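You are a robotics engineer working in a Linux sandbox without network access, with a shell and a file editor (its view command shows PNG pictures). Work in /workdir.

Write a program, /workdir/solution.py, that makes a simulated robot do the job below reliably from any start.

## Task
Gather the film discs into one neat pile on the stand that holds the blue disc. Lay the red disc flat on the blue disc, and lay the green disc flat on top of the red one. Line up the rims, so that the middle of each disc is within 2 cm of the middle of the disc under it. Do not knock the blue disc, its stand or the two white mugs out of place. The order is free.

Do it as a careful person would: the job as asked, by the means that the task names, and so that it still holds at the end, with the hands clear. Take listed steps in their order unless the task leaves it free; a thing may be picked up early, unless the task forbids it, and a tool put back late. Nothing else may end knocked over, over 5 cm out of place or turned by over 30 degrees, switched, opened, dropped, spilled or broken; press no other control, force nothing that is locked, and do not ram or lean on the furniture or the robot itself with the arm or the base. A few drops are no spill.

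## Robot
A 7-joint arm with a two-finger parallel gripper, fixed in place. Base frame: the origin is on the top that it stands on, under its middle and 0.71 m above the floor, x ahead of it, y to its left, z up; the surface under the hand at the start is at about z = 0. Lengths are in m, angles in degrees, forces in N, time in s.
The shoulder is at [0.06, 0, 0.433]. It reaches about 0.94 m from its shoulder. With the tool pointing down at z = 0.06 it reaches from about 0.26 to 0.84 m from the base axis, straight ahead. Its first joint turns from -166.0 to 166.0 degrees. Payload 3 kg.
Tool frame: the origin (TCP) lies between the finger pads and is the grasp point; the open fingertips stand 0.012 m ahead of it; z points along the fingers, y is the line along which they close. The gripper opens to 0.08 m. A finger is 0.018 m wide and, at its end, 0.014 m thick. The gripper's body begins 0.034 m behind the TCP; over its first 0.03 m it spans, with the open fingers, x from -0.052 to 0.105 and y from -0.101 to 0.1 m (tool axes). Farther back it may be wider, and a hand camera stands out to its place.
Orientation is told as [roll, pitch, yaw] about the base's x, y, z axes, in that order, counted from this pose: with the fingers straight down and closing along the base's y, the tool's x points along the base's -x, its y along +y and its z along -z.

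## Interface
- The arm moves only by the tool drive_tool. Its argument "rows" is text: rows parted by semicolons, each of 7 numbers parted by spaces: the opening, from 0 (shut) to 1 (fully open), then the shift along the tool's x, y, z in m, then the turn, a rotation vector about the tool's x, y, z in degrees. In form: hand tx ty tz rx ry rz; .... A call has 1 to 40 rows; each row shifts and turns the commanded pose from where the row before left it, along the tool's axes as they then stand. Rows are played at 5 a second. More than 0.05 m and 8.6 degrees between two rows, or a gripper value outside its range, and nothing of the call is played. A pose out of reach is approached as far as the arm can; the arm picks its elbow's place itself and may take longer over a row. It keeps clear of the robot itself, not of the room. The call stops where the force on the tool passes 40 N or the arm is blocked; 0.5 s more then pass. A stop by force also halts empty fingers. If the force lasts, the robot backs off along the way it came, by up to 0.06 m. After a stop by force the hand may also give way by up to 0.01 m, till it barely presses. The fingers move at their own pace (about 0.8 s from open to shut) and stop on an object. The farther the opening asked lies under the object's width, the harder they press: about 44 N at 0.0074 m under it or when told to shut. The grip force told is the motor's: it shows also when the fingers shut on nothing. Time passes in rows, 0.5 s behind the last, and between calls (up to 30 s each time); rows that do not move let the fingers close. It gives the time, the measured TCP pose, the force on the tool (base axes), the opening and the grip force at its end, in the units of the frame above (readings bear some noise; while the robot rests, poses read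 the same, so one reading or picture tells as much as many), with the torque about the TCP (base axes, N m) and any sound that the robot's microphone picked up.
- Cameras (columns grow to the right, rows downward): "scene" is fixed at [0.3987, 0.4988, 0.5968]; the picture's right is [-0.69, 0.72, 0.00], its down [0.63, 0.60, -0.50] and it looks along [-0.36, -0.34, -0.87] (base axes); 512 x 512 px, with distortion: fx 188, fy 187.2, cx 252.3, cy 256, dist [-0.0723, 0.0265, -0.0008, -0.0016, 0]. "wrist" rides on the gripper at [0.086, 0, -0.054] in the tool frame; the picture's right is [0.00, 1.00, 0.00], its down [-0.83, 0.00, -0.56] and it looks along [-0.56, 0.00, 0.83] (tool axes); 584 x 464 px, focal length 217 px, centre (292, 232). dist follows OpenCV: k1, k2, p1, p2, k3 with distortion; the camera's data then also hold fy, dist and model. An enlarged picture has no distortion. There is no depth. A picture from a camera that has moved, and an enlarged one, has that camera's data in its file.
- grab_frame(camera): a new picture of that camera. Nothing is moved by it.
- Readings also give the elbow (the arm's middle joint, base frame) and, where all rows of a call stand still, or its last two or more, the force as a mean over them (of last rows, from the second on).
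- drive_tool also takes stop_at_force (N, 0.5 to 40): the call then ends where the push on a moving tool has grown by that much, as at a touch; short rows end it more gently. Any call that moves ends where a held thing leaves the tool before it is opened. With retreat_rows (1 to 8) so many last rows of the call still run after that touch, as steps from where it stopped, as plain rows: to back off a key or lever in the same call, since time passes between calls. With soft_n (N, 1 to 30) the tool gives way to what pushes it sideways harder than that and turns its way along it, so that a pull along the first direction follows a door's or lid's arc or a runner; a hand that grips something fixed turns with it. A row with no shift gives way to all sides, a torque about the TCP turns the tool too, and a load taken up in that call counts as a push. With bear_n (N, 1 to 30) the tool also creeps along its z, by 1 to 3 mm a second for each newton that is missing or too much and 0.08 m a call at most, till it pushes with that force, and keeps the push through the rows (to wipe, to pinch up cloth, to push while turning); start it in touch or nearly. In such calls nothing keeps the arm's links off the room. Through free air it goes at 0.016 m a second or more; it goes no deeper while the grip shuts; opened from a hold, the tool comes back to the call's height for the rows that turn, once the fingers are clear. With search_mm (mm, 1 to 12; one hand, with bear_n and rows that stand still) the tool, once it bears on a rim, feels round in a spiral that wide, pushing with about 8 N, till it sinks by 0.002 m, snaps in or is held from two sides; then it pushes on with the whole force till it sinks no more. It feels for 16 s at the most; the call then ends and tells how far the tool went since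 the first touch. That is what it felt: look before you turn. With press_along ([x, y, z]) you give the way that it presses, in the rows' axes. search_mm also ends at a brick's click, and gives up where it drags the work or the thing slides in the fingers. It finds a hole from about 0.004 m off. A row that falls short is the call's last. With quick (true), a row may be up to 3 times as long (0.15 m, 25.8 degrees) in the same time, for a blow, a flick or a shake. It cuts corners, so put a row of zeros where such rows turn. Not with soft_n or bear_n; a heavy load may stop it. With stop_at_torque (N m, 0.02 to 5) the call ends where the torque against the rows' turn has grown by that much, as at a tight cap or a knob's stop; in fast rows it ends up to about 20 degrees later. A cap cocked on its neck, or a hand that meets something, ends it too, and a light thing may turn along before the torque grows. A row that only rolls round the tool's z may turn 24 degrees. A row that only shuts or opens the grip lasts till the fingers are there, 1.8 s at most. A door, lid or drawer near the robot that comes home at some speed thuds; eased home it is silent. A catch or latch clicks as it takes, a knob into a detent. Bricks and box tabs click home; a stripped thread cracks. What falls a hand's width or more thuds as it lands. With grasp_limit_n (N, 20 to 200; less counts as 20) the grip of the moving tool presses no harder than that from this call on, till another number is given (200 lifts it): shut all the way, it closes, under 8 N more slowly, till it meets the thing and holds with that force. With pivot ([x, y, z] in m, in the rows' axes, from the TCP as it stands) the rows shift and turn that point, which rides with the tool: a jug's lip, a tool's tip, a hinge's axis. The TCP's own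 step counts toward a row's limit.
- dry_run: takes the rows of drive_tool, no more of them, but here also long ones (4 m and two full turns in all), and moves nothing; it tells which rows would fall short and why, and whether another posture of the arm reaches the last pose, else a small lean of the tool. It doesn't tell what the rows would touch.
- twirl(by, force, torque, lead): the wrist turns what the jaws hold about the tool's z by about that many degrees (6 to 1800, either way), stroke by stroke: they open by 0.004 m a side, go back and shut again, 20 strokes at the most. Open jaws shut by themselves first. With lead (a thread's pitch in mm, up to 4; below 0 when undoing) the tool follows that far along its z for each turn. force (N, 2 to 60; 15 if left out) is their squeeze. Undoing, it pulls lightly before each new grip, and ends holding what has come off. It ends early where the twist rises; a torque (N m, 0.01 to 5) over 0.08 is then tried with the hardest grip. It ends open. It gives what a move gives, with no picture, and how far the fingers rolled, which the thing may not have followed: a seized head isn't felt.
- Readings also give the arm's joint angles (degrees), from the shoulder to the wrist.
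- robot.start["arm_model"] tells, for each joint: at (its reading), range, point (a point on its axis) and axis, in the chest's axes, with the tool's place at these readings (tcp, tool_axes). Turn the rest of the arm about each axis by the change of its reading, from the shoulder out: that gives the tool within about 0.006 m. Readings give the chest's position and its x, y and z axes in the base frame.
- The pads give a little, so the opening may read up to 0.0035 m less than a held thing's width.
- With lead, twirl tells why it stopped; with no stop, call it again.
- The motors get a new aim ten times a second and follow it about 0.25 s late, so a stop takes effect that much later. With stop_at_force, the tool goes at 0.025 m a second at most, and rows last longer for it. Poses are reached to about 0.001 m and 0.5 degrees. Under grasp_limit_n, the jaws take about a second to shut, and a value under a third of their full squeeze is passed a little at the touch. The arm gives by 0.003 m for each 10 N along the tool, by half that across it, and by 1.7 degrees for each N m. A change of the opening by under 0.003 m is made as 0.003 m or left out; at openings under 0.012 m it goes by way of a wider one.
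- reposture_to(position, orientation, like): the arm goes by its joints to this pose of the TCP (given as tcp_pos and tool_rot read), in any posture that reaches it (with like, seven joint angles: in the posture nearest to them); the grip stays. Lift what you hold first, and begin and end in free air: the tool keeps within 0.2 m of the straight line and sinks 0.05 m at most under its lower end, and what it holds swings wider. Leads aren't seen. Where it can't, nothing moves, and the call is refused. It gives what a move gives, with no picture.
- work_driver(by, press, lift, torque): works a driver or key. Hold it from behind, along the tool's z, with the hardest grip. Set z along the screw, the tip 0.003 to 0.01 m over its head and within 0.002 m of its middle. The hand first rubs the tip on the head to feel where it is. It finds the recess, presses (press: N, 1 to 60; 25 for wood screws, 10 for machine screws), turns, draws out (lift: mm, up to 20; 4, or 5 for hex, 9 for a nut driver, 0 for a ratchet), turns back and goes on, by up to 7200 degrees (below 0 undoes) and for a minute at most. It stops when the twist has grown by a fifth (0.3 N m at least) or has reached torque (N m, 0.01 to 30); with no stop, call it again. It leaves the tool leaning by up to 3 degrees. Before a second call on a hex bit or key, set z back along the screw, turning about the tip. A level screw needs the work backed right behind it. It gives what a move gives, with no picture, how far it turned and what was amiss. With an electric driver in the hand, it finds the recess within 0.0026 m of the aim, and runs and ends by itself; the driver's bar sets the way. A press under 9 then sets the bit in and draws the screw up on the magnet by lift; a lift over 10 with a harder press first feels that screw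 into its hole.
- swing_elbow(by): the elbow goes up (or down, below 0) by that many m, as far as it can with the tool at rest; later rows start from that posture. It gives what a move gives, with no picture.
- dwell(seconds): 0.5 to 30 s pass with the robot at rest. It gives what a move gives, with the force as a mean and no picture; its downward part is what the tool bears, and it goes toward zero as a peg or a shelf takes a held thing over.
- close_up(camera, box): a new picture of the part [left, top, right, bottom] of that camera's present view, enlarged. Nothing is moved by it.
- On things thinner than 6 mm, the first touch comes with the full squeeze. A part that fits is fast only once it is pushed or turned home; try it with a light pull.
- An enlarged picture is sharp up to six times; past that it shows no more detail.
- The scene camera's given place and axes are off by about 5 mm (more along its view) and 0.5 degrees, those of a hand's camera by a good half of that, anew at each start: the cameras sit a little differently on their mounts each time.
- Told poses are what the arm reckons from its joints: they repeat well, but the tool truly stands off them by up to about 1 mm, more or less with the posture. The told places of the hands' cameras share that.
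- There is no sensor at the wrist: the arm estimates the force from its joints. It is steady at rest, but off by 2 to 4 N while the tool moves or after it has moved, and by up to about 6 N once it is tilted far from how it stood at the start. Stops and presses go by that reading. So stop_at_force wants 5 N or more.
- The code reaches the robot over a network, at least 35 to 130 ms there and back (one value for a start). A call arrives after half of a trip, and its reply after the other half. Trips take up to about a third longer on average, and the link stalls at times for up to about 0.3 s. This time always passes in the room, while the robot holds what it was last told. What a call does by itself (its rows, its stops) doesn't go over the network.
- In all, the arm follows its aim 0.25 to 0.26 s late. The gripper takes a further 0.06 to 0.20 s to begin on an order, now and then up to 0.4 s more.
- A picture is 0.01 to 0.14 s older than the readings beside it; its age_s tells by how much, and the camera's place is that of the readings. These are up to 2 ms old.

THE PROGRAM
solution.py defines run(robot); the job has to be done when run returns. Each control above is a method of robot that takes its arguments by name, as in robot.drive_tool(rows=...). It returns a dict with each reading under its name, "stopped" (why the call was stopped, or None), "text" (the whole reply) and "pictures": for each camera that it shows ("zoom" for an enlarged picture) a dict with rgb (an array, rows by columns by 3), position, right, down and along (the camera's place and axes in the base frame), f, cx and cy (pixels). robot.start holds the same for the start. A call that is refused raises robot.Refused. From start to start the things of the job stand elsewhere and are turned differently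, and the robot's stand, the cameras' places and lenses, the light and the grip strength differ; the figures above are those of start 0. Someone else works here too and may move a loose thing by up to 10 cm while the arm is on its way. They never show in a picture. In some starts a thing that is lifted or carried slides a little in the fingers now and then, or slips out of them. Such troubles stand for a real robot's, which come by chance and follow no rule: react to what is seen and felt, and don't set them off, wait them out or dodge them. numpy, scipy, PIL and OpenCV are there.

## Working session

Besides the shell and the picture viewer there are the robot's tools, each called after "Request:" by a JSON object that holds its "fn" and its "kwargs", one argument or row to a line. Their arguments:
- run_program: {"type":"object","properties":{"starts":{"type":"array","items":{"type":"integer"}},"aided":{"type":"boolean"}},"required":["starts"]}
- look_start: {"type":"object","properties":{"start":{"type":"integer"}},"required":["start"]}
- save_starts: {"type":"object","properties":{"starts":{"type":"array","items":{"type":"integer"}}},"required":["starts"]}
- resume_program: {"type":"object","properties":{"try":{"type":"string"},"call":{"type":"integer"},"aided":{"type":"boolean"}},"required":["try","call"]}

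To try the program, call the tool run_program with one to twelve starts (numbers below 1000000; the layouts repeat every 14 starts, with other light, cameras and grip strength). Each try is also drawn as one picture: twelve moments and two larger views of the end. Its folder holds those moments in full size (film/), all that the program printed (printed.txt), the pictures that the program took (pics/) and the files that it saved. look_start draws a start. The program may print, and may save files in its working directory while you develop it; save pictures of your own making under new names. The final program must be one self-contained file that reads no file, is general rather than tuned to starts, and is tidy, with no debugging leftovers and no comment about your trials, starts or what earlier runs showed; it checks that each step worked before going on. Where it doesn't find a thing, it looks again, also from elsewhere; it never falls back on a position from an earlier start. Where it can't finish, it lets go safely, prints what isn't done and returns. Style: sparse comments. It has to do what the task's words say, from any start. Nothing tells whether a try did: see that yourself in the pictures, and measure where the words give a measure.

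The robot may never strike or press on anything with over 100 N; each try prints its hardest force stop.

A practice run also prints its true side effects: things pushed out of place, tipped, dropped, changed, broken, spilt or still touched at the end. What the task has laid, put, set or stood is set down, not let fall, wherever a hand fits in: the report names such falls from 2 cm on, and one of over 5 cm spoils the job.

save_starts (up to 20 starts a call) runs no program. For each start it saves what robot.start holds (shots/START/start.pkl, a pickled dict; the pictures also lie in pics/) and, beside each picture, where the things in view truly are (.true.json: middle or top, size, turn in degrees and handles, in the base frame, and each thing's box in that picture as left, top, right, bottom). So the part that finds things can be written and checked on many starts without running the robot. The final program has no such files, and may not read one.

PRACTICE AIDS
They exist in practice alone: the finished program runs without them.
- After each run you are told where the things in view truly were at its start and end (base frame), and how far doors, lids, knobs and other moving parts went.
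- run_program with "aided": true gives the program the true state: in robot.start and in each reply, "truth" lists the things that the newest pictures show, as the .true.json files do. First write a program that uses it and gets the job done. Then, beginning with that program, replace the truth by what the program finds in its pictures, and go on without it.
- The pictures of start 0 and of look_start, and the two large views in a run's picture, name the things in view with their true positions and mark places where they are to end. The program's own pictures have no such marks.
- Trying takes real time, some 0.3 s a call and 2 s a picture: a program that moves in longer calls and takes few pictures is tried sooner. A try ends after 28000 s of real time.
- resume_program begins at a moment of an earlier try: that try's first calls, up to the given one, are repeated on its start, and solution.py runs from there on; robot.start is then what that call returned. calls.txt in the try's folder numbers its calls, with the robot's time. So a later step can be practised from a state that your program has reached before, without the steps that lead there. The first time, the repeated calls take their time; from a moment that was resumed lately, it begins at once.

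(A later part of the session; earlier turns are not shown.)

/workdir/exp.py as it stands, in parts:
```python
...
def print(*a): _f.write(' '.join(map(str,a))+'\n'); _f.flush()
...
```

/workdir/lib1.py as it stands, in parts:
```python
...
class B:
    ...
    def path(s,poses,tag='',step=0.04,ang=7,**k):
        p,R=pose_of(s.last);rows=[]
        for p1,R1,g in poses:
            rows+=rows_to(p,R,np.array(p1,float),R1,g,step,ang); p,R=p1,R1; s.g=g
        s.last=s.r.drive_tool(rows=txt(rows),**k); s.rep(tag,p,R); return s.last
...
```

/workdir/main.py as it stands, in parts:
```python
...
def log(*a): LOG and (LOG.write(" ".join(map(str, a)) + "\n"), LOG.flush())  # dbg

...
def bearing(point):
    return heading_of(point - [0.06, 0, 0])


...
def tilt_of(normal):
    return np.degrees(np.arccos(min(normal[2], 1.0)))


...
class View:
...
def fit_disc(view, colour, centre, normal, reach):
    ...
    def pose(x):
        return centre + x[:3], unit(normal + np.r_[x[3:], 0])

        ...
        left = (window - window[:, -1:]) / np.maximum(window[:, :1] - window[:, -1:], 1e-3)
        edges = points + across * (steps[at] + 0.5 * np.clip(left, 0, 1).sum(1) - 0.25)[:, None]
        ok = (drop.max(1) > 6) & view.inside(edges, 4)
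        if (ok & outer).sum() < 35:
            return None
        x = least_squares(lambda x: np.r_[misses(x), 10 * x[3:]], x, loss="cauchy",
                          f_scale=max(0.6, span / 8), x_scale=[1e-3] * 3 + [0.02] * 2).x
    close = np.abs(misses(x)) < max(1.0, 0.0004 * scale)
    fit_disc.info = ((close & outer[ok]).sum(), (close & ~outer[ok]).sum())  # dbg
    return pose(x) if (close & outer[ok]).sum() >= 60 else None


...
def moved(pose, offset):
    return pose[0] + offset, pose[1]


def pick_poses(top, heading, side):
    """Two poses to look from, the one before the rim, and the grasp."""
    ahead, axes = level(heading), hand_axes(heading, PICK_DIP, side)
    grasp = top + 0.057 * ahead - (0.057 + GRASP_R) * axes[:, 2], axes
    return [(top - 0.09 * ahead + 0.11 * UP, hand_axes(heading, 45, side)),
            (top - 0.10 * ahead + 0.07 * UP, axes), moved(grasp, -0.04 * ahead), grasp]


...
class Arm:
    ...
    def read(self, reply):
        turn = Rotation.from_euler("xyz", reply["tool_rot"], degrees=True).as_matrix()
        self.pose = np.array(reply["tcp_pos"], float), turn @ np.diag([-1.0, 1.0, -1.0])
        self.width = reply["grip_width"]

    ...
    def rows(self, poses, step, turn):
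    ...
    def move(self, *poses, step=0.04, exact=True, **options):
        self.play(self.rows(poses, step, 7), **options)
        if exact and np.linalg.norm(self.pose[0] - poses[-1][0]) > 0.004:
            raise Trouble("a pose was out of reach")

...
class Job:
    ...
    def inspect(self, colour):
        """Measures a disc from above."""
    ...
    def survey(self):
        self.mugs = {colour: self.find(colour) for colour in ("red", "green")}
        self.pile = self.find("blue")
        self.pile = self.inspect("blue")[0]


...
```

View /workdir/runs/012_start28/film.png

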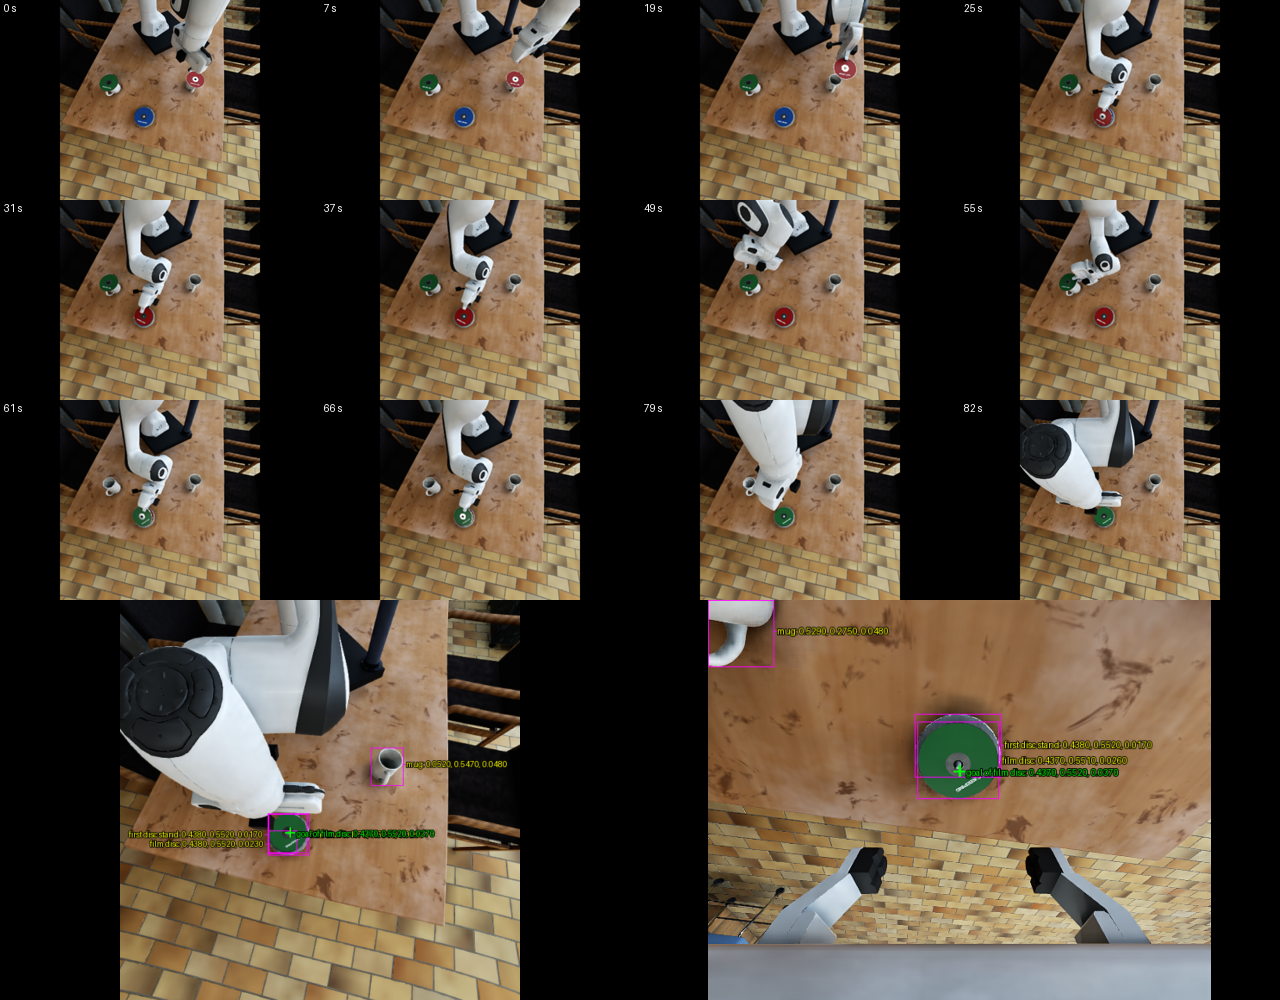

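```bash
cd /workdir && python - <<'E'
s=open('main.py').read()
s=s.replace("np.degrees(np.arccos(min(normal[2], 1.0)))","np.degrees(np.arctan2(np.hypot(*normal[:2]), normal[2]))")
s=s.replace("fit_disc.info = ((close & outer[ok]).sum(), (close & ~outer[ok]).sum())","fit_disc.info = int((close & outer[ok]).sum()), int((close & ~outer[ok]).sum())")
open('main.py','w').write(s)
E
cp main.py solution.py
cat > sm.py <<'E'
import sys,glob,re
for d in sorted(glob.glob('runs/%s_start*'%sys.argv[1]),key=lambda d:int(d.split('start')[1])):
    L=open(d+'/log.txt').read().split('\n'); o=[]
    for i,l in enumerate(L):
        l=l.strip()
        if l.startswith('option') and not L[i+1].strip().startswith('option'): o.append('\n   opt '+' '.join(l.split()[1:]))
        elif l.startswith('held'): o.append('h'+re.sub(r"\('true', array|[(),]| +(?= )",'',l[4:]))
        elif l.startswith('near') and float(l.split()[-1])<0.5: o.append('NEAR'+l.split()[-1])
        elif l.startswith('far') and float(l.split()[-1])<0.17: o.append('FAR'+l.split()[-1])
        elif l.startswith('short'): o.append('s%s/%s'%(l.split()[1],l.split()[3]))
        elif l.startswith(('!!','TROUBLE')): o.append('\n'+l[:400]+'\n')
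        elif l.startswith('not seen') and i>6: o.append(l.upper())
        elif l.startswith('inspect') and float(l.split()[3])<60: o.append('=> '+' '.join(l.split()[3:8:2]))
    print(d.split('/')[1],' '.join(o))
E
```

```text
(no output)
```

Request:
{"fn": "run_program", "kwargs": {
  "starts": [29,30,31,32,34,35,36,37,39,40,41,42],
  "aided": true
}}

```text
start 29: the program ran to its end; ended at 97 s after 115 calls; force stops 0; side effects: none; picture: runs/013_start29/film.png
truly, at the start (base frame, m): film disc middle [0.038, 0.74, 0.096], turned -45.0 degrees; film disc middle [0.438, 0.552, 0.023], turned -45.0 degrees; film disc middle [0.516, 0.262, 0.096], turned -45.0 degrees; first disc stand middle [0.438, 0.552, 0.017], turned -45.0 degrees; mug middle [0.529, 0.275, 0.048], turned 45.0 degrees
truly, at the end (base frame, m): film disc middle [0.437, 0.551, 0.023], turned -45.0 degrees; film disc middle [0.436, 0.551, 0.026], turned -19.0 degrees; first disc stand middle [0.438, 0.552, 0.017], turned -45.0 degrees; mug middle [0.529, 0.275, 0.048], turned 45.0 degrees
The red and the green disc lie flat on the blue one.

start 30: the program ran to its end; ended at 83 s after 106 calls; force stops 0; side effects: none; picture: runs/013_start30/film.png
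truly, at the start (base frame, m): film disc middle [0.06, 0.626, 0.096], turned -45.0 degrees; film disc middle [0.438, 0.622, 0.023], turned -45.0 degrees; film disc middle [0.516, 0.333, 0.096], turned -45.0 degrees; mug middle [0.073, 0.638, 0.048], turned 45.0 degrees
truly, at the end (base frame, m): film disc middle [0.437, 0.622, 0.024], turned -56.0 degrees; film disc middle [0.438, 0.622, 0.023], turned -45.0 degrees; film disc middle [0.437, 0.621, 0.026], turned -3.0 degrees; first disc stand middle [0.438, 0.622, 0.017], turned -45.0 degrees; mug middle [0.529, 0.345, 0.048], turned 45.0 degrees; mug middle [0.073, 0.638, 0.048], turned 45.0 degrees
The red and the green disc lie flat on the blue one.

start 31: the program ran to its end; ended at 95 s after 90 calls; force stops 0; side effects: none; picture: runs/013_start31/film.png
truly, at the start (base frame, m): film disc middle [0.206, 0.643, 0.096], turned -45.0 degrees; film disc middle [0.438, 0.622, 0.023], turned -45.0 degrees; film disc middle [0.516, 0.333, 0.096], turned -45.0 degrees
truly, at the end (base frame, m): film disc middle [0.206, 0.643, 0.096], turned -45.0 degrees; film disc middle [0.438, 0.622, 0.023], turned -45.0 degrees; film disc middle [0.516, 0.333, 0.096], turned -45.0 degrees; mug middle [0.218, 0.656, 0.048], turned 45.0 degrees; first disc stand middle [0.438, 0.622, 0.017], turned -45.0 degrees
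Not done: the red disc on the blue one and the green disc on the red one (a pose was out of reach).

start 32: the program ran to its end; ended at 81 s after 105 calls; force stops 0; side effects: none; picture: runs/013_start32/film.png
truly, at the start (base frame, m): film disc middle [0.175, 0.6, 0.096], turned -45.0 degrees; film disc middle [0.544, 0.587, 0.023], turned -45.0 degrees; film disc middle [0.622, 0.297, 0.096], turned -45.0 degrees; mug middle [0.188, 0.612, 0.048], turned 45.0 degrees
truly, at the end (base frame, m): film disc middle [0.544, 0.587, 0.024], turned -54.0 degrees; film disc middle [0.544, 0.585, 0.026], turned -1.0 degrees; first disc stand middle [0.544, 0.587, 0.017], turned -45.0 degrees; mug middle [0.635, 0.31, 0.048], turned 45.0 degrees; mug middle [0.188, 0.612, 0.048], turned 45.0 degrees
The red and the green disc lie flat on the blue one.

start 34: the program ran to its end; ended at 131 s after 145 calls; force stops 0; side effects: disc doesn't lie flat; picture: runs/013_start34/film.png
truly, at the start (base frame, m): film disc middle [0.269, 0.579, 0.096], turned -45.0 degrees; film disc middle [0.509, 0.552, 0.023], turned -45.0 degrees; film disc middle [0.587, 0.262, 0.096], turned -45.0 degrees; mug middle [0.282, 0.592, 0.048], turned 45.0 degrees
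truly, at the end (base frame, m): film disc middle [0.507, 0.551, 0.024], turned -75.0 degrees; film disc middle [0.512, 0.557, 0.034], turned -41.0 degrees; first disc stand middle [0.509, 0.552, 0.017], turned -45.0 degrees; mug middle [0.282, 0.592, 0.048], turned 45.0 degrees; mug middle [0.599, 0.275, 0.048], turned 45.0 degrees
Not done: the green disc on the red one (a pose was out of reach).

start 35: the program ran to its end; ended at 77 s after 105 calls; force stops 0; side effects: none; picture: runs/013_start35/film.png
truly, at the start (base frame, m): film disc middle [0.224, 0.79, 0.096], turned -45.0 degrees; film disc middle [0.473, 0.658, 0.023], turned -45.0 degrees; film disc middle [0.551, 0.368, 0.096], turned -45.0 degrees
truly, at the end (base frame, m): film disc middle [0.475, 0.659, 0.024], turned -57.0 degrees; film disc middle [0.474, 0.658, 0.023], turned -45.0 degrees; film disc middle [0.471, 0.657, 0.026], turned -21.0 degrees; first disc stand middle [0.474, 0.658, 0.017], turned -45.0 degrees; mug middle [0.564, 0.381, 0.048], turned 45.0 degrees; mug middle [0.237, 0.803, 0.048], turned 45.0 degrees
The red and the green disc lie flat on the blue one.

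start 36: the program ran to its end; ended at 71 s after 73 calls; force stops 0; side effects: none; picture: runs/013_start36/film.png
truly, at the start (base frame, m): film disc middle [0.246, 0.603, 0.096], turned -45.0 degrees; film disc middle [0.474, 0.587, 0.023], turned -45.0 degrees; film disc middle [0.551, 0.297, 0.096], turned -45.0 degrees; mug middle [0.258, 0.615, 0.048], turned 45.0 degrees; first disc stand middle [0.474, 0.587, 0.017], turned -45.0 degrees; mug middle [0.564, 0.31, 0.048], turned 45.0 degrees
truly, at the end (base frame, m): film disc middle [0.246, 0.603, 0.096], turned -45.0 degrees; film disc middle [0.474, 0.587, 0.023], turned -45.0 degrees; film disc middle [0.551, 0.297, 0.096], turned -45.0 degrees; mug middle [0.258, 0.615, 0.048], turned 45.0 degrees; first disc stand middle [0.474, 0.587, 0.017], turned -45.0 degrees
Not done: the red disc on the blue one and the green disc on the red one (a pose was out of reach).

start 37: the program ran to its end; ended at 85 s after 107 calls; force stops 0; side effects: none; picture: runs/013_start37/film.png
truly, at the start (base frame, m): film disc middle [0.058, 0.79, 0.096], turned -45.0 degrees; film disc middle [0.474, 0.587, 0.023], turned -45.0 degrees; film disc middle [0.551, 0.297, 0.096], turned -45.0 degrees
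truly, at the end (base frame, m): film disc middle [0.472, 0.586, 0.024], turned -81.0 degrees; film disc middle [0.475, 0.586, 0.026], turned -20.0 degrees; first disc stand middle [0.474, 0.587, 0.017], turned -45.0 degrees; mug middle [0.564, 0.31, 0.048], turned 45.0 degrees
The red and the green disc lie flat on the blue one.

start 39: the program ran to its end; ended at 82 s after 106 calls; force stops 0; side effects: none; picture: runs/013_start39/film.png
truly, at the start (base frame, m): film disc middle [0.155, 0.65, 0.096], turned -45.0 degrees; film disc middle [0.474, 0.587, 0.023], turned -45.0 degrees; film disc middle [0.551, 0.297, 0.096], turned -45.0 degrees; mug middle [0.564, 0.31, 0.048], turned 45.0 degrees; first disc stand middle [0.474, 0.587, 0.017], turned -45.0 degrees
truly, at the end (base frame, m): film disc middle [0.472, 0.587, 0.024], turned -53.0 degrees; film disc middle [0.474, 0.587, 0.023], turned -45.0 degrees; film disc middle [0.472, 0.585, 0.026], turned 0.0 degrees; first disc stand middle [0.474, 0.587, 0.017], turned -45.0 degrees; mug middle [0.564, 0.31, 0.048], turned 45.0 degrees; mug middle [0.167, 0.663, 0.048], turned 45.0 degrees
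The red and the green disc lie flat on the blue one.

start 40: the program ran to its end; ended at 47 s after 48 calls; force stops 0; side effects: disc tipped; picture: runs/013_start40/film.png
truly, at the start (base frame, m): film disc middle [0.123, 0.726, 0.096], turned -45.0 degrees; film disc middle [0.509, 0.552, 0.023], turned -45.0 degrees; film disc middle [0.587, 0.262, 0.096], turned -45.0 degrees
truly, at the end (base frame, m): film disc middle [0.587, 0.262, 0.096], turned -45.0 degrees
Not done: the red disc on the blue one and the green disc on the red one (the red disc was not found).

start 41: the program ran to its end; ended at 76 s after 108 calls; force stops 0; side effects: none; picture: runs/013_start41/film.png
truly, at the start (base frame, m): film disc middle [0.092, 0.587, 0.096], turned -45.0 degrees; film disc middle [0.438, 0.552, 0.023], turned -45.0 degrees; film disc middle [0.516, 0.262, 0.096], turned -45.0 degrees; mug middle [0.104, 0.6, 0.048], turned 45.0 degrees; first disc stand middle [0.438, 0.552, 0.017], turned -45.0 degrees; mug middle [0.529, 0.275, 0.048], turned 45.0 degrees
truly, at the end (base frame, m): film disc middle [0.436, 0.551, 0.024], turned -57.0 degrees; film disc middle [0.437, 0.551, 0.026], turned 1.0 degrees; first disc stand middle [0.438, 0.552, 0.017], turned -45.0 degrees; mug middle [0.529, 0.275, 0.048], turned 45.0 degrees; mug middle [0.104, 0.6, 0.048], turned 45.0 degrees
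The red and the green disc lie flat on the blue one.

start 42: the program ran to its end; ended at 87 s after 105 calls; force stops 0; side effects: none; picture: runs/013_start42/film.png
truly, at the start (base frame, m): film disc middle [0.04, 0.535, 0.096], turned -45.0 degrees; film disc middle [0.438, 0.552, 0.023], turned -45.0 degrees; film disc middle [0.516, 0.262, 0.096], turned -45.0 degrees; mug middle [0.052, 0.547, 0.048], turned 45.0 degrees
truly, at the end (base frame, m): film disc middle [0.438, 0.55, 0.024], turned -60.0 degrees; film disc middle [0.438, 0.552, 0.023], turned -45.0 degrees; film disc middle [0.437, 0.55, 0.026], turned 2.0 degrees; first disc stand middle [0.438, 0.552, 0.017], turned -45.0 degrees; mug middle [0.529, 0.274, 0.048], turned 45.0 degrees; mug middle [0.052, 0.547, 0.048], turned 45.0 degrees
The red and the green disc lie flat on the blue one.
```

```bash
cd /workdir && python sm.py 013 | cut -c1-330 | awk '!s[substr($0,1,60)]++' | head -90; echo; tail -22 runs/013_start40/log.txt | cut -c1-700
```

```text
013_start29 
   opt 0.000 -1 -45 -45 [] NEAR0.06 h [ 2.9 1. 55.4] [ 1.1 0.8 64.1] NEAR0.06 h [ 2.8 1.1 55.4] [ 0.7 1.2 64. ] s-31.4/-0.3 s-31.4/-0.3 NOT SEEN RED WRIST => 4.0 10.3 30.2 => 0.3 0.0 1.8 
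   opt 0.000 -1 -45 -45 [] h [-0.8 0.1 52.3] [-1.  0.7 52.1] h [-1.2 -0. 52.6] [-0.9 0.1 52.7] s0.4/-0.6 s0.3/-0.6 => 0.9 0.2 1.5
013_start30 
   opt 0.006 -1 -45 -25 [] h [ 0.4 0.5 53.3] [-0.2 0.8 53.7] h [-0.2 0.2 53.6] [ 0.1 0.2 53.3] s1.7/0.1 s0.1/0.0 => 0.3 0.1 1.6 
   opt 0.006 -1 -45 -25 [] h [-1.2 0.5 52.3] [-0.6 0.7 52.8] h [-1.4 0.2 52.5] [-0.5 0.1 52. ] s0.9/-0.4 s0.9/-0.4 => 0.6 0.1 1.0
013_start31 
   opt 0.051 1 25 75 [] 
!! clock: 14.3 | tcp_pos: [0.2259, 0.5497, 0.1409] | tool_rot: [81.5, 0.2, 12.7] | force: [-4.7, 0.1, -1.2] | torque: [0.21, 0.07, -0.44] | grip_width: 0.06 | grasp_force: 0.1 | joint angles: [-4.3, 98.9, 49.1, 124.5, -61.5, -32.8, 37.2] | elbow: [0.3681, 0.0403, 0.3309] | out of reach, approached as far as the arm can: row 2 (r
 
TROUBLE a pose was out of reach
!! clock: 28.8 | tcp_pos: [0.2263, 0.55, 0.1407] | tool_rot: [81.8, 0.1, 12.9] | force: [-3.5, 0.5, -2.6] | torque: [0.44, 0.0, -0.29] | grip_width: 0.06 | grasp_force: 0.0 | joint angles: [-4.4, 99.2, 49.0, 123.9, -62.9, -32.5, 38.2] | elbow: [0.367, 0.0389, 0.329] | out of reach, approached as far as the arm can: row 2 (row 2:
!! clock: 43.7 | tcp_pos: [0.2261, 0.55, 0.1405] | tool_rot: [81.6, -0.4, 12.8] | force: [-5.6, -1.0, -1.3] | torque: [0.39, 0.09, -0.49] | grip_width: 0.06 | grasp_force: 0.1 | joint angles: [-4.1, 98.8, 49.0, 124.2, -62.1, -32.9, 37.3] | elbow: [0.3682, 0.0399, 0.3312] | out of reach, approached as far as the arm can: row 2 (r
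!! clock: 58.4 | tcp_pos: [0.2259, 0.5501, 0.1406] | tool_rot: [81.6, 0.1, 12.7] | force: [-6.7, -1.2, -1.8] | torque: [0.35, -0.02, -0.59] | grip_width: 0.06 | grasp_force: 0.1 | joint angles: [-4.2, 98.9, 49.1, 124.4, -61.6, -32.8, 37.1] | elbow: [0.3679, 0.0399, 0.331] | out of reach, approached as far as the arm can: row 2 (
!! clock: 72.9 | tcp_pos: [0.226, 0.5498, 0.1404] | tool_rot: [81.8, 0.1, 12.9] | force: [-5.8, 0.1, -1.5] | torque: [0.38, 0.02, -0.61] | grip_width: 0.06 | grasp_force: 0.1 | joint angles: [-4.0, 98.8, 48.8, 123.9, -62.9, -32.9, 38.6] | elbow: [0.3678, 0.041, 0.3309] | out of reach, approached as far as the arm can: row 2 (row
!! clock: 87.7 | tcp_pos: [0.2257, 0.5494, 0.1408] | tool_rot: [81.6, -0.2, 12.8] | force: [-3.5, -0.3, -2.4] | torque: [0.38, 0.06, -0.4] | grip_width: 0.06 | grasp_force: 0.0 | joint angles: [-4.3, 98.8, 49.0, 124.5, -61.7, -32.8, 37.0] | elbow: [0.368, 0.0391, 0.331] | out of reach, approached as far as the arm can: row 2 (ro

013_start32 
   opt 0.021 -1 -45 -25 [] h [ 0.3 -0.2 52.7] [ 0.3 -0.  51.2] h [ 0.1 -0.1 52.7] [ 0.4 -0.1 51.9] s0.1/-0.0 s-0.1/-0.1 => 0.4 0.1 1.0 
   opt 0.018 -1 -45 -25 [] h [-0.5 -0.4 53.8] [ 0.1 -0.6 52.5] h [-0.6 0.3 53.7] [-0.9 -0.3 52.7] s0.6/-0.7 s0.7/-0.7 => 0.5 0.1 3.2
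013_start34 
   opt 0.044 1 35 25 [] h [ 0.5 0.4 53.6] [ 1.  0.7 53. ] h [ 0.1 -0.1 53.9] [ 1.1 -0.2 52.7] s1.5/1.1 s1.3/1.1 => -0.4 0.1 2.2 
   opt 0.038 1 45 25 [] NEAR0.44 h [-0.2 0.3 56.4] [-0.1 0.2 56.3] NEAR0.49 h [ 0.6 0.1 53.4] [ 0.2 -0.6 56.2] h [ 0.6 0.3 53.2] [ 0.2 0.3 55.8] s-6.8/-1.3 s-7.3/-2.5 => 6.8 8.6 7.7 
!! clock: 90.2 | tcp_pos: [0.5495, 0.6213, 0.073] | tool_rot: [0.0, -0.1, 59.3] | force: [0.5, 1.0, 0.9] | torque: [-0.05, -0.13, 0.37] | grip_width: 0.0 | grasp_force: 20.5 | joint angles: [53.3, 89.8, -6.5, 22.9, 7.1, 67.2, -8.7] | elbow: [0.256, 0.2481, 0.352] | out of reach, approached as far as the arm can: row 7 (row 7: th
 => 6.6 8.6 7.6 
!! clock: 98.9 | tcp_pos: [0.5499, 0.6226, 0.0809] | tool_rot: [0.0, 0.1, 59.9] | force: [1.5, 0.0, -0.5] | torque: [0.03, 0.04, 0.35] | grip_width: 0.0 | grasp_force: 20.0 | joint angles: [52.0, 86.3, -0.6, 28.0, 0.6, 65.8, -8.2] | elbow: [0.2578, 0.2522, 0.3711] | out of reach, approached as far as the arm can: row 7 (row 7: t
 => 6.7 8.6 7.7 
!! clock: 107.7 | tcp_pos: [0.5475, 0.6225, 0.0734] | tool_rot: [0.0, 0.1, 60.9] | force: [1.4, 1.2, 1.2] | torque: [0.03, -0.06, 0.05] | grip_width: 0.0 | grasp_force: 18.6 | joint angles: [51.6, 87.0, 1.0, 28.0, -1.1, 65.1, -8.8] | elbow: [0.2568, 0.2522, 0.3668] | out of reach, approached as far as the arm can: row 7 (row 7: 
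 => 6.7 8.6 7.6 
!! clock: 117.7 | tcp_pos: [0.548, 0.6215, 0.0727] | tool_rot: [0.0, 0.1, 60.5] | force: [2.3, -0.3, 0.0] | torque: [0.11, 0.07, 0.28] | grip_width: 0.0 | grasp_force: 20.2 | joint angles: [51.2, 86.0, 2.2, 29.8, -2.4, 64.3, -8.1] | elbow: [0.2592, 0.252, 0.3729] | out of reach, approached as far as the arm can: row 7 (row 7: th
 => 6.6 8.7 7.6 
!! clock: 126.0 | tcp_pos: [0.5474, 0.6229, 0.0735] | tool_rot: [0.1, 0.0, 61.6] | force: [-0.3, 0.2, 2.3] | torque: [0.02, -0.13, 0.09] | grip_width: 0.0 | grasp_force: 18.2 | joint angles: [51.6, 87.9, 1.1, 26.3, -1.2, 65.9, -9.5] | elbow: [0.2569, 0.251, 0.3621] | out of reach, approached as far as the arm can: row 7 (row 7: 
 => 6.7 8.7 7.6
013_start35 
   opt 0.003 -1 -45 -35 [] h [ 0.1 0.1 53. ] [ 1.2 -1.9 51.6] h [ 0.1 -0.4 53. ] [ 0.8 -2.2 52.1] s0.5/-0.5 s0.5/-0.5 => 0.9 0.2 1.3 
   opt 0.003 -1 -45 -45 [] h [ 0.1 -0.1 53.8] [ 1.2 -1.8 52.9] h [-0.3 -0.4 53.9] [ 0.7 -2.3 52.9] s0.7/-0.7 s0.7/-0.8 => 1.1 0.2 2.0
013_start36 
   opt 0.061 1 25 25 [] 
!! clock: 10.4 | tcp_pos: [0.256, 0.5092, 0.1937] | tool_rot: [58.4, 0.4, 8.5] | force: [1.6, 0.0, 1.6] | torque: [0.03, 0.15, 0.25] | grip_width: 0.0599 | grasp_force: 0.1 | joint angles: [-7.7, 72.7, 64.7, 145.3, 4.1, -32.6, 4.9] | elbow: [0.379, 0.032, 0.494] | out of reach, approached as far as the arm can: row 3 (row 3: joi
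!! clock: 21.9 | tcp_pos: [0.2566, 0.5089, 0.1942] | tool_rot: [58.1, 0.2, 8.2] | force: [0.4, -0.2, 1.6] | torque: [0.14, 0.02, 0.08] | grip_width: 0.0599 | grasp_force: 0.1 | joint angles: [-5.6, 68.7, 61.5, 145.3, -2.7, -32.8, 13.8] | elbow: [0.374, 0.042, 0.511] | out of reach, approached as far as the arm can: row 3 (row 3:
!! clock: 32.6 | tcp_pos: [0.2569, 0.5097, 0.1944] | tool_rot: [57.9, 0.2, 8.5] | force: [2.0, -0.6, 0.5] | torque: [0.24, 0.12, 0.19] | grip_width: 0.0599 | grasp_force: 0.1 | joint angles: [-7.4, 71.8, 64.6, 145.1, 4.3, -32.4, 5.4] | elbow: [0.378, 0.0341, 0.4981] | out of reach, approached as far as the arm can: row 3 (row 3:
!! clock: 43.5 | tcp_pos: [0.2557, 0.5095, 0.1964] | tool_rot: [57.8, 0.1, 8.2] | force: [0.3, -1.9, 1.0] | torque: [0.34, 0.13, -0.08] | grip_width: 0.0599 | grasp_force: 0.1 | joint angles: [-6.9, 70.9, 64.5, 145.5, 4.0, -33.0, 6.7] | elbow: [0.377, 0.037, 0.503] | out of reach, approached as far as the arm can: row 3 (row 3: 
!! clock: 54.3 | tcp_pos: [0.2556, 0.5095, 0.1949] | tool_rot: [57.8, 0.5, 8.1] | force: [1.5, 0.4, 1.4] | torque: [0.21, 0.02, 0.18] | grip_width: 0.0599 | grasp_force: 0.1 | joint angles: [-5.1, 67.8, 61.1, 145.4, -3.3, -32.8, 15.4] | elbow: [0.3733, 0.0449, 0.5158] | out of reach, approached as far as the arm can: row 3 (row 
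!! clock: 65.2 | tcp_pos: [0.2567, 0.5088, 0.1939] | tool_rot: [59.3, 0.3, 8.4] | force: [0.7, 0.3, 0.5] | torque: [0.17, 0.0, 0.06] | grip_width: 0.0599 | grasp_force: 0.2 | joint angles: [-6.2, 70.0, 61.1, 145.3, -5.1, -32.9, 14.2] | elbow: [0.377, 0.038, 0.504] | out of reach, approached as far as the arm can: row 3 (row 3: j
013_start37 
   opt 0.000 -1 -45 -45 [] h [-1.1 -0.2 52.8] [-1.6 1.1 52.5] h [-1.4 -0.4 53. ] [-2.  1.4 52.7] s1.9/-0.2 s-1.1/-1.1 => -0.1 0.1 2.1 
   opt 0.000 -1 -45 -45 [] h [ 0.5 -0.1 52.7] [ 0.3 0.9 52. ] h [ 0.6 -0.7 53. ] [ 0.5 0.7 52.8] s-2.3/-0.1 s-2.5/-0.2 => 0.8 0.0 2.6
013_start39 
   opt 0.006 -1 -45 -25 [] h [ 0.1 -0.5 54. ] [ 0.1 0.9 53.1] h [ 0.2 -0.5 53.8] [-0.4 0.1 52.6] s0.6/0.2 s0.6/0.3 => 0.6 0.1 1.5 
   opt 0.006 -1 -45 -25 [] h [-0.8 -0.5 53.2] [-1.4 0.9 51.4] h [-1.3 -0.7 53.7] [-1.7 0.9 52.4] s1.3/-0.4 s1.4/-0.5 => 0.8 0.1 2.6
013_start40 
   opt 0.000 -1 -45 -45 [] 
!! clock: 20.4 | tcp_pos: [0.3413, 0.5935, 0.2137] | tool_rot: [-67.9, -1.6, 107.2] | force: [2.6, -0.5, -1.2] | torque: [0.16, -0.05, 0.05] | grip_width: 0.0 | grasp_force: 23.7 | joint angles: [87.4, 35.8, -14.5, 113.5, -103.0, 47.7, 61.1] | elbow: [0.0919, 0.2481, 0.6429] | joints allow a turn about the tool's z of: [60.0, -2
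TROUBLE the arm was stopped (stopped in row 8: the held thing left the tool; the commanded pose is now the measured one)
 NOT SEEN RED WRIST NOT SEEN RED WRIST NOT SEEN RED SCENE NOT SEEN RED WRIST NOT SEEN RED WRIST NOT SEEN RED WRIST NOT SEEN RED WRIST NOT SEEN RED WRIST NOT SEEN RED WRIST NOT SEEN RED WRIST
013_start41 
   opt 0.006 -1 -45 -25 [] h [-0.6 -1.2 52.9] [-1.2 -1.5 53.7] h [-0.6 -0.5 53.1] [-1.5 -1.2 53.1] s1.1/-0.5 s1.1/-0.5 => -0.0 0.0 1.3 
   opt 0.006 -1 -45 -25 [] h [-1.5 -0.9 52.6] [-1.9 -1.7 52.9] h [-2.2 -0.3 53.1] [-2.8 -0.5 52.8] s1.9/-0.9 s-0.9/-0.8 => 0.8 0.1 1.8
013_start42 
   opt 0.006 -1 -45 -25 [] h [-1.1 -0.6 52.7] [ 0.3 -0.2 52.3] h [-1.1 -0.5 53. ] [ 0.4 -0.4 52.3] s1.0/-0.9 s0.8/-0.9 => 0.2 0.0 1.9 
   opt 0.006 -1 -45 -25 [] h [ 0.4 -0.2 54. ] [ 2.2 0.5 53.2] h [ 0.4 -0.4 53.9] [ 1.4 0.6 52.8] s1.2/-0.9 s1.3/-1.0 => 0.7 0.1 1.1

   saw red wrist [127.2 722.2  96.1] tilt 0.2 (120, 14) mount [ 0. -0. -0.] ('err', array([ 4.2, -3.8, -0.9]), 0)
   saw green wrist [588.5 258.2  98.8] tilt 0.0 (120, 40) mount [-0.  0.  0.] ('err', array([ 1.5, -3.8,  1.8]), 0)
   saw blue wrist [511.3 547.4  25.8] tilt 0.0 (120, 38) mount [-0. -0. -0.] ('err', array([ 2.3, -4.6,  1.8]), 0)
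   saw blue wrist [510.7 551.4  24.3] tilt 0.1 (120, 40) mount [ 1.5 -0.4 -0.3] ('err', array([ 1.7, -0.6,  0.3]), 0)
   saw red wrist [123.9 724.6  96.7] tilt 0.1 (120, 40) mount [ 1.3 -1.6 -1.1] ('err', array([ 0.9, -1.4, -0.3]), 0)
inspect red height 70.4 tilt 0.1 apart 423.7 7.2
   option 0.000 -1 -45 -45 []
   saw red wrist [123.9 724.8  96.6] tilt 0.3 (120, 22) mount [ 1.5 -1.5 -1.6] ('err', array([ 0.9, -1.2, -0.4]), 0)
   saw red wrist [124.1 724.   97.1] tilt 0.3 (120, 40) mount [ 1.6 -1.6 -2. ] ('err', array([ 1.1, -2. ,  0.1]), 0)
   saw red wrist [124.1 724.   97.1] tilt 0.1 (118, 40) mount [ 1.7 -1.6 -2. ] ('err', array([ 1.1, -2. ,  0.1]), 0)
!! clock: 20.4 | tcp_pos: [0.3413, 0.5935, 0.2137] | tool_rot: [-67.9, -1.6, 107.2] | force: [2.6, -0.5, -1.2] | torque: [0.16, -0.05, 0.05] | grip_width: 0.0 | grasp_force: 23.7 | joint angles: [87.4, 35.8, -14.5, 113.5, -103.0, 47.7, 61.1] | elbow: [0.0919, 0.2481, 0.6429] | joints allow a turn about the tool's z of: [60.0, -270.0] | chest position: [-0.0002, -0.0001, 0.433] | chest axes: [[1.0, -0.0001, 0.0], [0.0001, 1.0, 0.0], [0.0, 0.0, 1.0]] | heard: thud | stopped in row 8: the held thing left the tool; the commanded pose is now the measured one
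TROUBLE the arm was stopped (stopped in row 8: the held thing left the tool; the commanded pose is now the measured one)
   not seen red wrist
   not seen red wrist
   not seen red scene
   not seen red wrist
   not seen red wrist
   not seen red wrist
   not seen red wrist
   not seen red wrist
   not seen red wrist
   not seen red wrist
```

View /workdir/runs/013_start40/film.png

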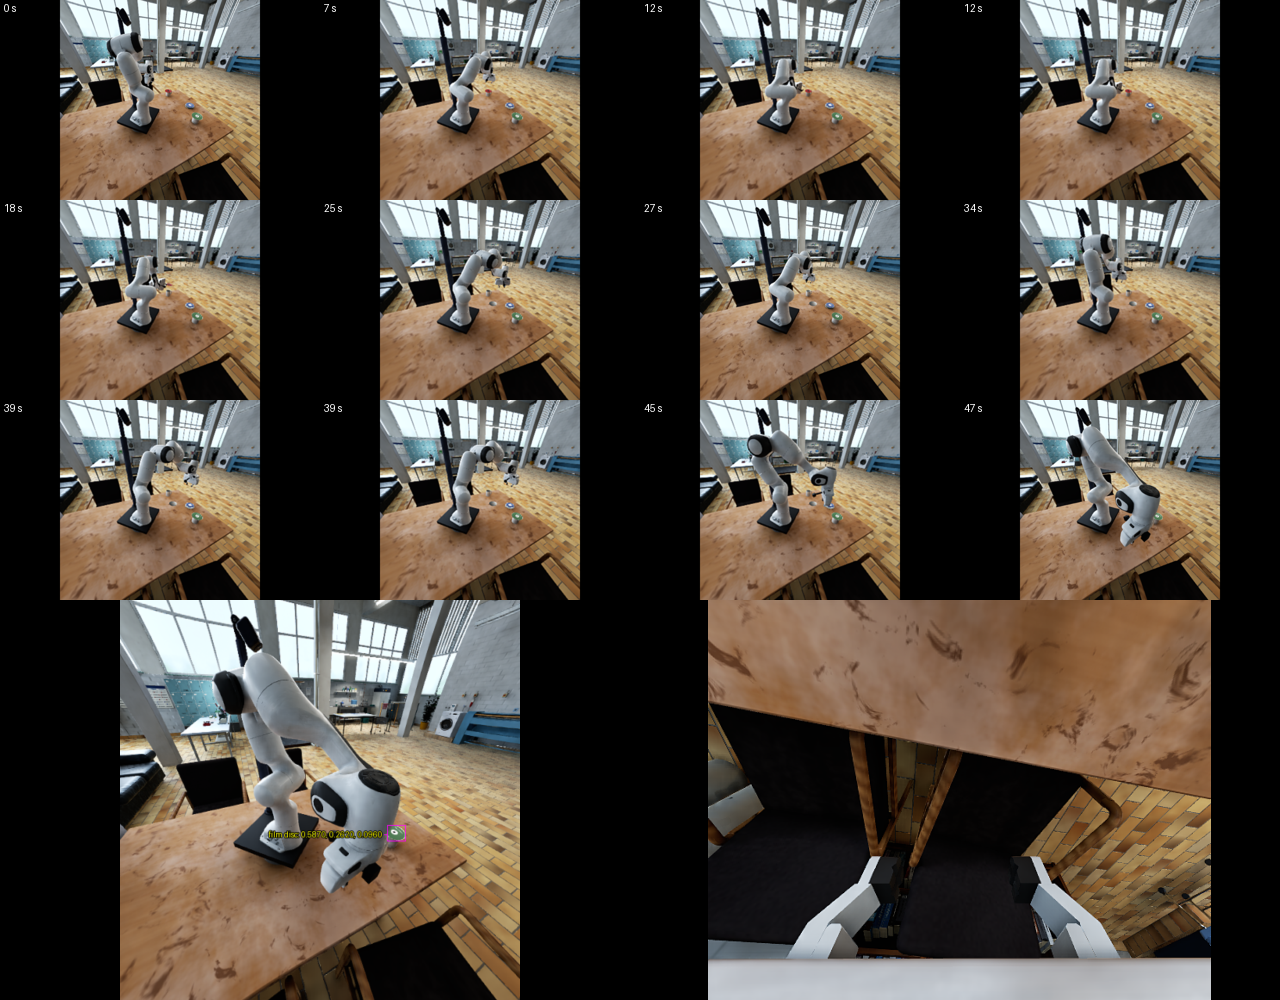

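```bash
cd /workdir && cat > recl.py <<'E'
import pickle,cv2,numpy as np
def load(d):
    R=pickle.load(open('runs/%s/rec.pkl'%d,'rb'))
    for r in R: r['pic']['rgb']=cv2.imdecode(r['pic']['rgb'],1)[...,::-1]
    return R
E
python - <<'E'
import sys; sys.path.insert(0,'/workdir')
from recl import *
np.set_printoptions(precision=2,suppress=True)
ims=[]
for d in ('012_start28','013_start29','013_start34','013_start37'):
    row=[]
    for r in load(d):
        if r.get('kind')=='near':
            p,R=r['pose']; print(d,(np.array(r['pic']['position'])-p)@R*1000,np.array(r['pic']['along'])@R*57.3)
            row.append(r['pic']['rgb'][130:400,170:410])
    ims.append(np.hstack((row+[row[0]*0]*5)[:5]))
cv2.imwrite('m.png',np.vstack(ims)[...,::-1])
E
grep -A12 "option" runs/013_start29/log.txt | head -24 | cut -c1-150; grep -h "out of reach" runs/013_start3[146]/log.txt | sed 's/.*out of reach/OOR/' | cut -c1-260 | awk '!s[substr($0,1,70)]++'
```

```text
012_start28 [ 87.33  -0.7  -52.75] [-32.26   0.07  47.36]
012_start28 [ 86.64  -0.53 -53.35] [-32.23   0.03  47.37]
012_start28 [ 86.49  -0.33 -53.28] [-32.22   0.06  47.39]
012_start28 [ 86.74  -0.41 -53.4 ] [-32.24  -0.01  47.37]
013_start29 [ 86.72   0.05 -54.92] [-32.17   0.05  47.42]
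013_start29 [ 86.64   0.03 -54.71] [-32.17   0.02  47.42]
013_start29 [ 86.87   0.29 -54.91] [-32.14   0.05  47.44]
013_start29 [ 86.51   0.34 -54.62] [-32.14  -0.02  47.43]
013_start34 [ 86.92   0.05 -54.67] [-32.21   0.01  47.39]
013_start34 [ 86.53  -0.43 -54.3 ] [-32.22   0.02  47.39]
013_start34 [ 86.74   0.1  -54.69] [-32.23  -0.09  47.38]
013_start34 [ 86.86  -0.04 -54.53] [-32.25  -0.06  47.36]
013_start34 [ 86.83   0.06 -54.62] [-32.27   0.01  47.35]
013_start37 [ 86.94  -0.19 -54.22] [-32.16  -0.02  47.42]
013_start37 [ 86.63  -0.5  -53.94] [-32.19  -0.01  47.41]
013_start37 [ 86.91  -0.16 -54.19] [-32.12  -0.05  47.45]
013_start37 [ 87.1   -0.66 -53.92] [-32.14  -0.04  47.44]
   option 0.000 -1 -45 -45 []
   saw red wrist [ 36.9 740.   95.9] tilt 0.4 (120, 19) mount [ 2.5 -1.2 -1.5] ('err', array([-1.1, -0. , -1.1]), 0)
   saw red wrist [ 37.2 739.3  96.9] tilt 0.4 (120, 37) mount [ 2.7 -1.2 -2.7] ('err', array([-0.8, -0.7, -0.1]), 0)
   saw red wrist [ 37.5 739.3  96.8] tilt 0.2 (116, 34) mount [ 2.6 -1.4 -2.8] ('err', array([-0.5, -0.7, -0.2]), 0)
   saw blue wrist [437.4 550.6  24.7] tilt 0.4 (119, 29) mount [ 2.7 -1.6 -3. ] ('err', array([-0.6, -1.4,  0.7]), 0)
   saw blue wrist [437.8 551.   23.6] tilt 0.1 (116, 10) mount [ 2.5 -1.7 -3. ] ('err', array([-0.2, -1. , -0.4]), 0)
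   far [304 196] 0.43
   near [  6.2 101.6] 0.06
   held [ 2.9  1.  55.4] ('true', array([ 1.1,  0.8, 64.1]))
   far [306 196] 0.42
   near [-4.  18.7] 0.06
   held [ 2.8  1.1 55.4] ('true', array([ 0.7,  1.2, 64. ]))
   saw red wrist [467.  556.1  30.9] tilt 10.9 (120, 26) mount [ 2.5 -1.7 -3. ] ('err', array([-0. , -0.9, -0.1]), 11)
--
   option 0.000 -1 -45 -45 []
   saw green wrist [515.2 261.3  96.8] tilt 0.1 (120, 24) mount [ 2.5 -1.5 -2.7] ('err', array([-0.8, -0.7, -0.2]), 0)
   saw green wrist [515.6 261.3  97.4] tilt 0.2 (119, 36) mount [ 2.3 -1.5 -2.9] ('err', array([-0.4, -0.7,  0.4]), 0)
   saw green wrist [515.4 261.   97.4] tilt 0.1 (97, 40) mount [ 2.3 -1.5 -3. ] ('err', array([-0.6, -1. ,  0.4]), 0)
   saw red wrist [436.  550.4  26. ] tilt 0.2 (120, 20) mount [ 2.4 -1.5 -3. ] ('err', array([ 0. , -0.6,  1. ]), 0)
   saw red wrist [436.2 550.9  25.4] tilt 0.2 (117, 8) mount [ 2.3 -1.6 -3. ] ('err', array([ 0.2, -0.1,  0.4]), 0)
   far [298 238] 0.36
   near [ 0.3 57.1] 1.20
   held [-0.8  0.1 52.3] ('true', array([-1. ,  0.7, 52.1]))
   far [296 242] 0.40
OOR, approached as far as the arm can: row 2 (row 2: joint 2, 6 at its end (1 is at the shoulder); short by 0.03 m and 1.0 degrees) | joints allow a turn about the tool's z of: [80.0, -250.0] | chest position: [-0.0001, -0.0001, 0.4331] | chest axes: [[1.0, 0.
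OOR
OOR, approached as far as the arm can: row 7 (row 7: the arm is stretched; short by 0.01 m and 0.0 degrees) | joints allow a turn about the tool's z of: [130.0, -200.0] | chest position: [0.0, 0.0, 0.4331] | chest axes: [[1.0, 0.0, 0.0], [0.0, 1.0, 0.0], [0.0,
OOR, approached as far as the arm can: row 3 (row 3: joint 6 at its end (1 is at the shoulder); short by 0.006 m and 5.0 degrees) | joints allow a turn about the tool's z of: [130.0, -230.0] | chest position: [-0.0, -0.0001, 0.433] | chest axes: [[1.0, 0.0, 0.
```

View /workdir/m.png

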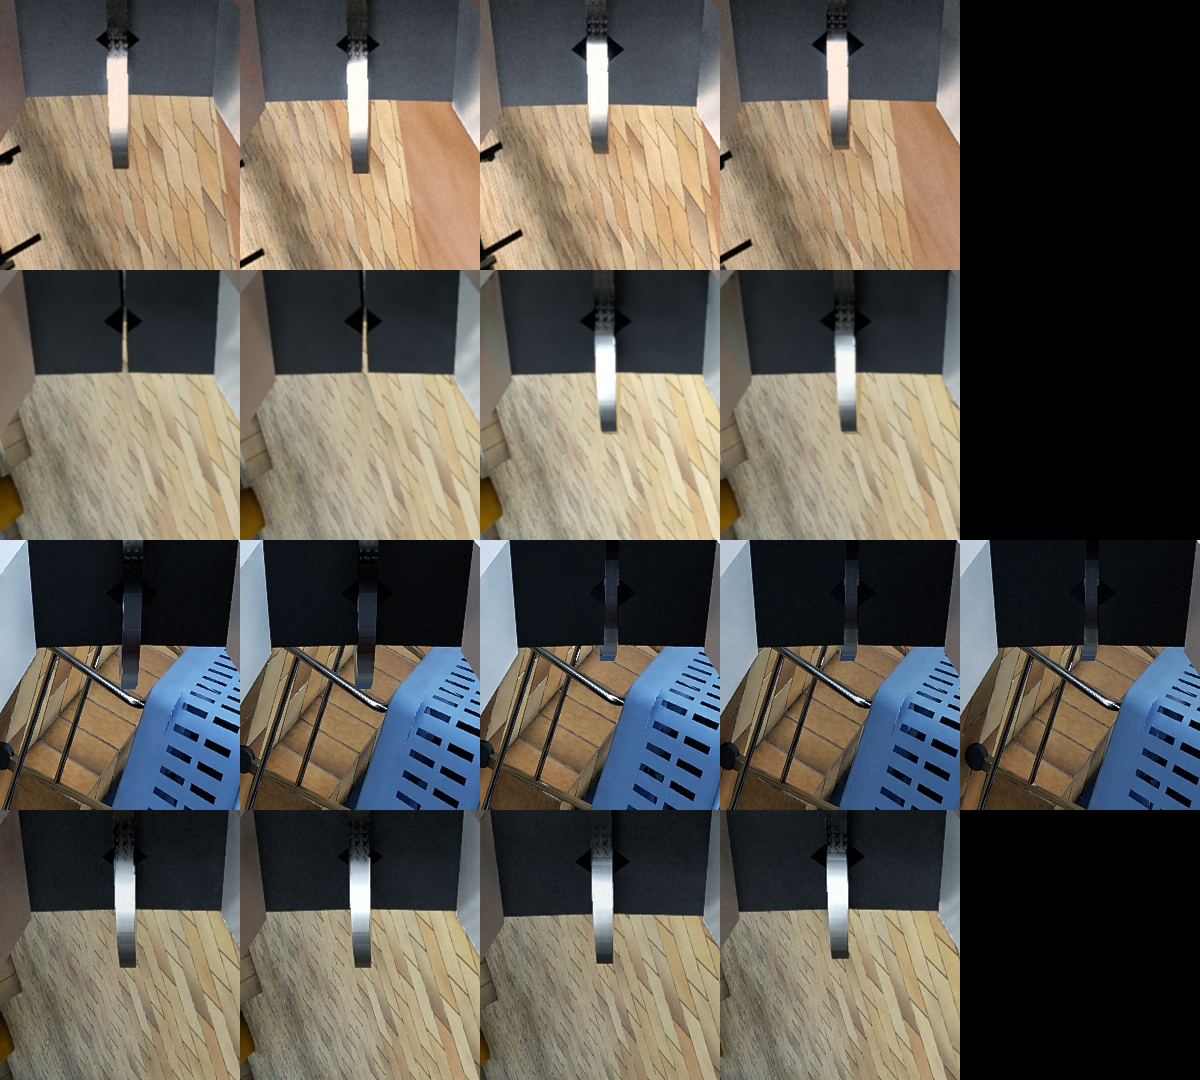

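```bash
cd /workdir && cp main.py solution.py && cat >> solution.py <<'E'

def run(robot):
    job = Job(robot); arm=job.arm
    job.survey()
    top,n=job.inspect('red')
    r=robot.grab_frame(camera='wrist'); log(list(r), r['text'])
    for side in (1,-1):
      for swing in (15,25,35,45,55,65,75):
        poses=pick_poses(top,bearing(top)+side*swing,side)
        fine=arm.rows(poses,0.04,7)
        log(side,swing,len(fine),robot.dry_run(rows='; '.join(fine[:40]))['text'][:110],'||',robot.dry_run(rows='; '.join(arm.rows(poses,0.3,45)))['text'][:80])
    pic=robot.start['pictures']['wrist']; p0,R0=Arm(robot).pose
    cam=(np.array(pic['position'])-p0)@R0
    C=arm.pose
    poses=pick_poses(top,bearing(top)-45,-1)
    for P in poses[:2]+[moved(poses[1],[0,0,0.02]),moved(poses[1],[0,0,0.015]),moved(poses[1],[0,0,0.012]),moved(poses[1],[-0.003,0,0.012]),moved(poses[1],[0,0,0.012]),moved(poses[1],[-0.1,0,0.1]),poses[1]]:
        arm.pose=C; arm.move(P); C=P
        o=[(arm.pose[0]-P[0])*1000]
        for k in range(2):
            q=robot.grab_frame(camera='wrist')['pictures']['wrist']
            o.append((np.array(q['position'])-P[1]@cam-P[0])*1000)
        r=robot.dwell(seconds=1); o.append((np.array(r['tcp_pos'])-P[0])*1000)
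        log(*o)
E
```

```text
(no output)
```

Request:
{"fn": "run_program", "kwargs": {
  "starts": [31,36],
  "aided": true
}}

```text
start 31: the program ran to its end; ended at 42 s after 77 calls; force stops 0; side effects: none; picture: runs/014_start31/film.png
truly, at the start (base frame, m): film disc middle [0.206, 0.643, 0.096], turned -45.0 degrees; film disc middle [0.438, 0.622, 0.023], turned -45.0 degrees; film disc middle [0.516, 0.333, 0.096], turned -45.0 degrees
truly, at the end (base frame, m): film disc middle [0.206, 0.643, 0.096], turned -45.0 degrees; film disc middle [0.438, 0.622, 0.023], turned -45.0 degrees; film disc middle [0.516, 0.333, 0.096], turned -45.0 degrees; mug middle [0.218, 0.656, 0.048], turned 45.0 degrees; first disc stand middle [0.438, 0.622, 0.017], turned -45.0 degrees

start 36: the program ran to its end; ended at 34 s after 78 calls; force stops 0; side effects: none; picture: runs/014_start36/film.png
truly, at the start (base frame, m): film disc middle [0.246, 0.603, 0.096], turned -45.0 degrees; film disc middle [0.474, 0.587, 0.023], turned -45.0 degrees; film disc middle [0.551, 0.297, 0.096], turned -45.0 degrees; mug middle [0.258, 0.615, 0.048], turned 45.0 degrees; first disc stand middle [0.474, 0.587, 0.017], turned -45.0 degrees; mug middle [0.564, 0.31, 0.048], turned 45.0 degrees
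truly, at the end (base frame, m): film disc middle [0.246, 0.603, 0.096], turned -45.0 degrees; film disc middle [0.474, 0.587, 0.023], turned -45.0 degrees; film disc middle [0.551, 0.297, 0.096], turned -45.0 degrees; mug middle [0.258, 0.615, 0.048], turned 45.0 degrees; first disc stand middle [0.474, 0.587, 0.017], turned -45.0 degrees
```

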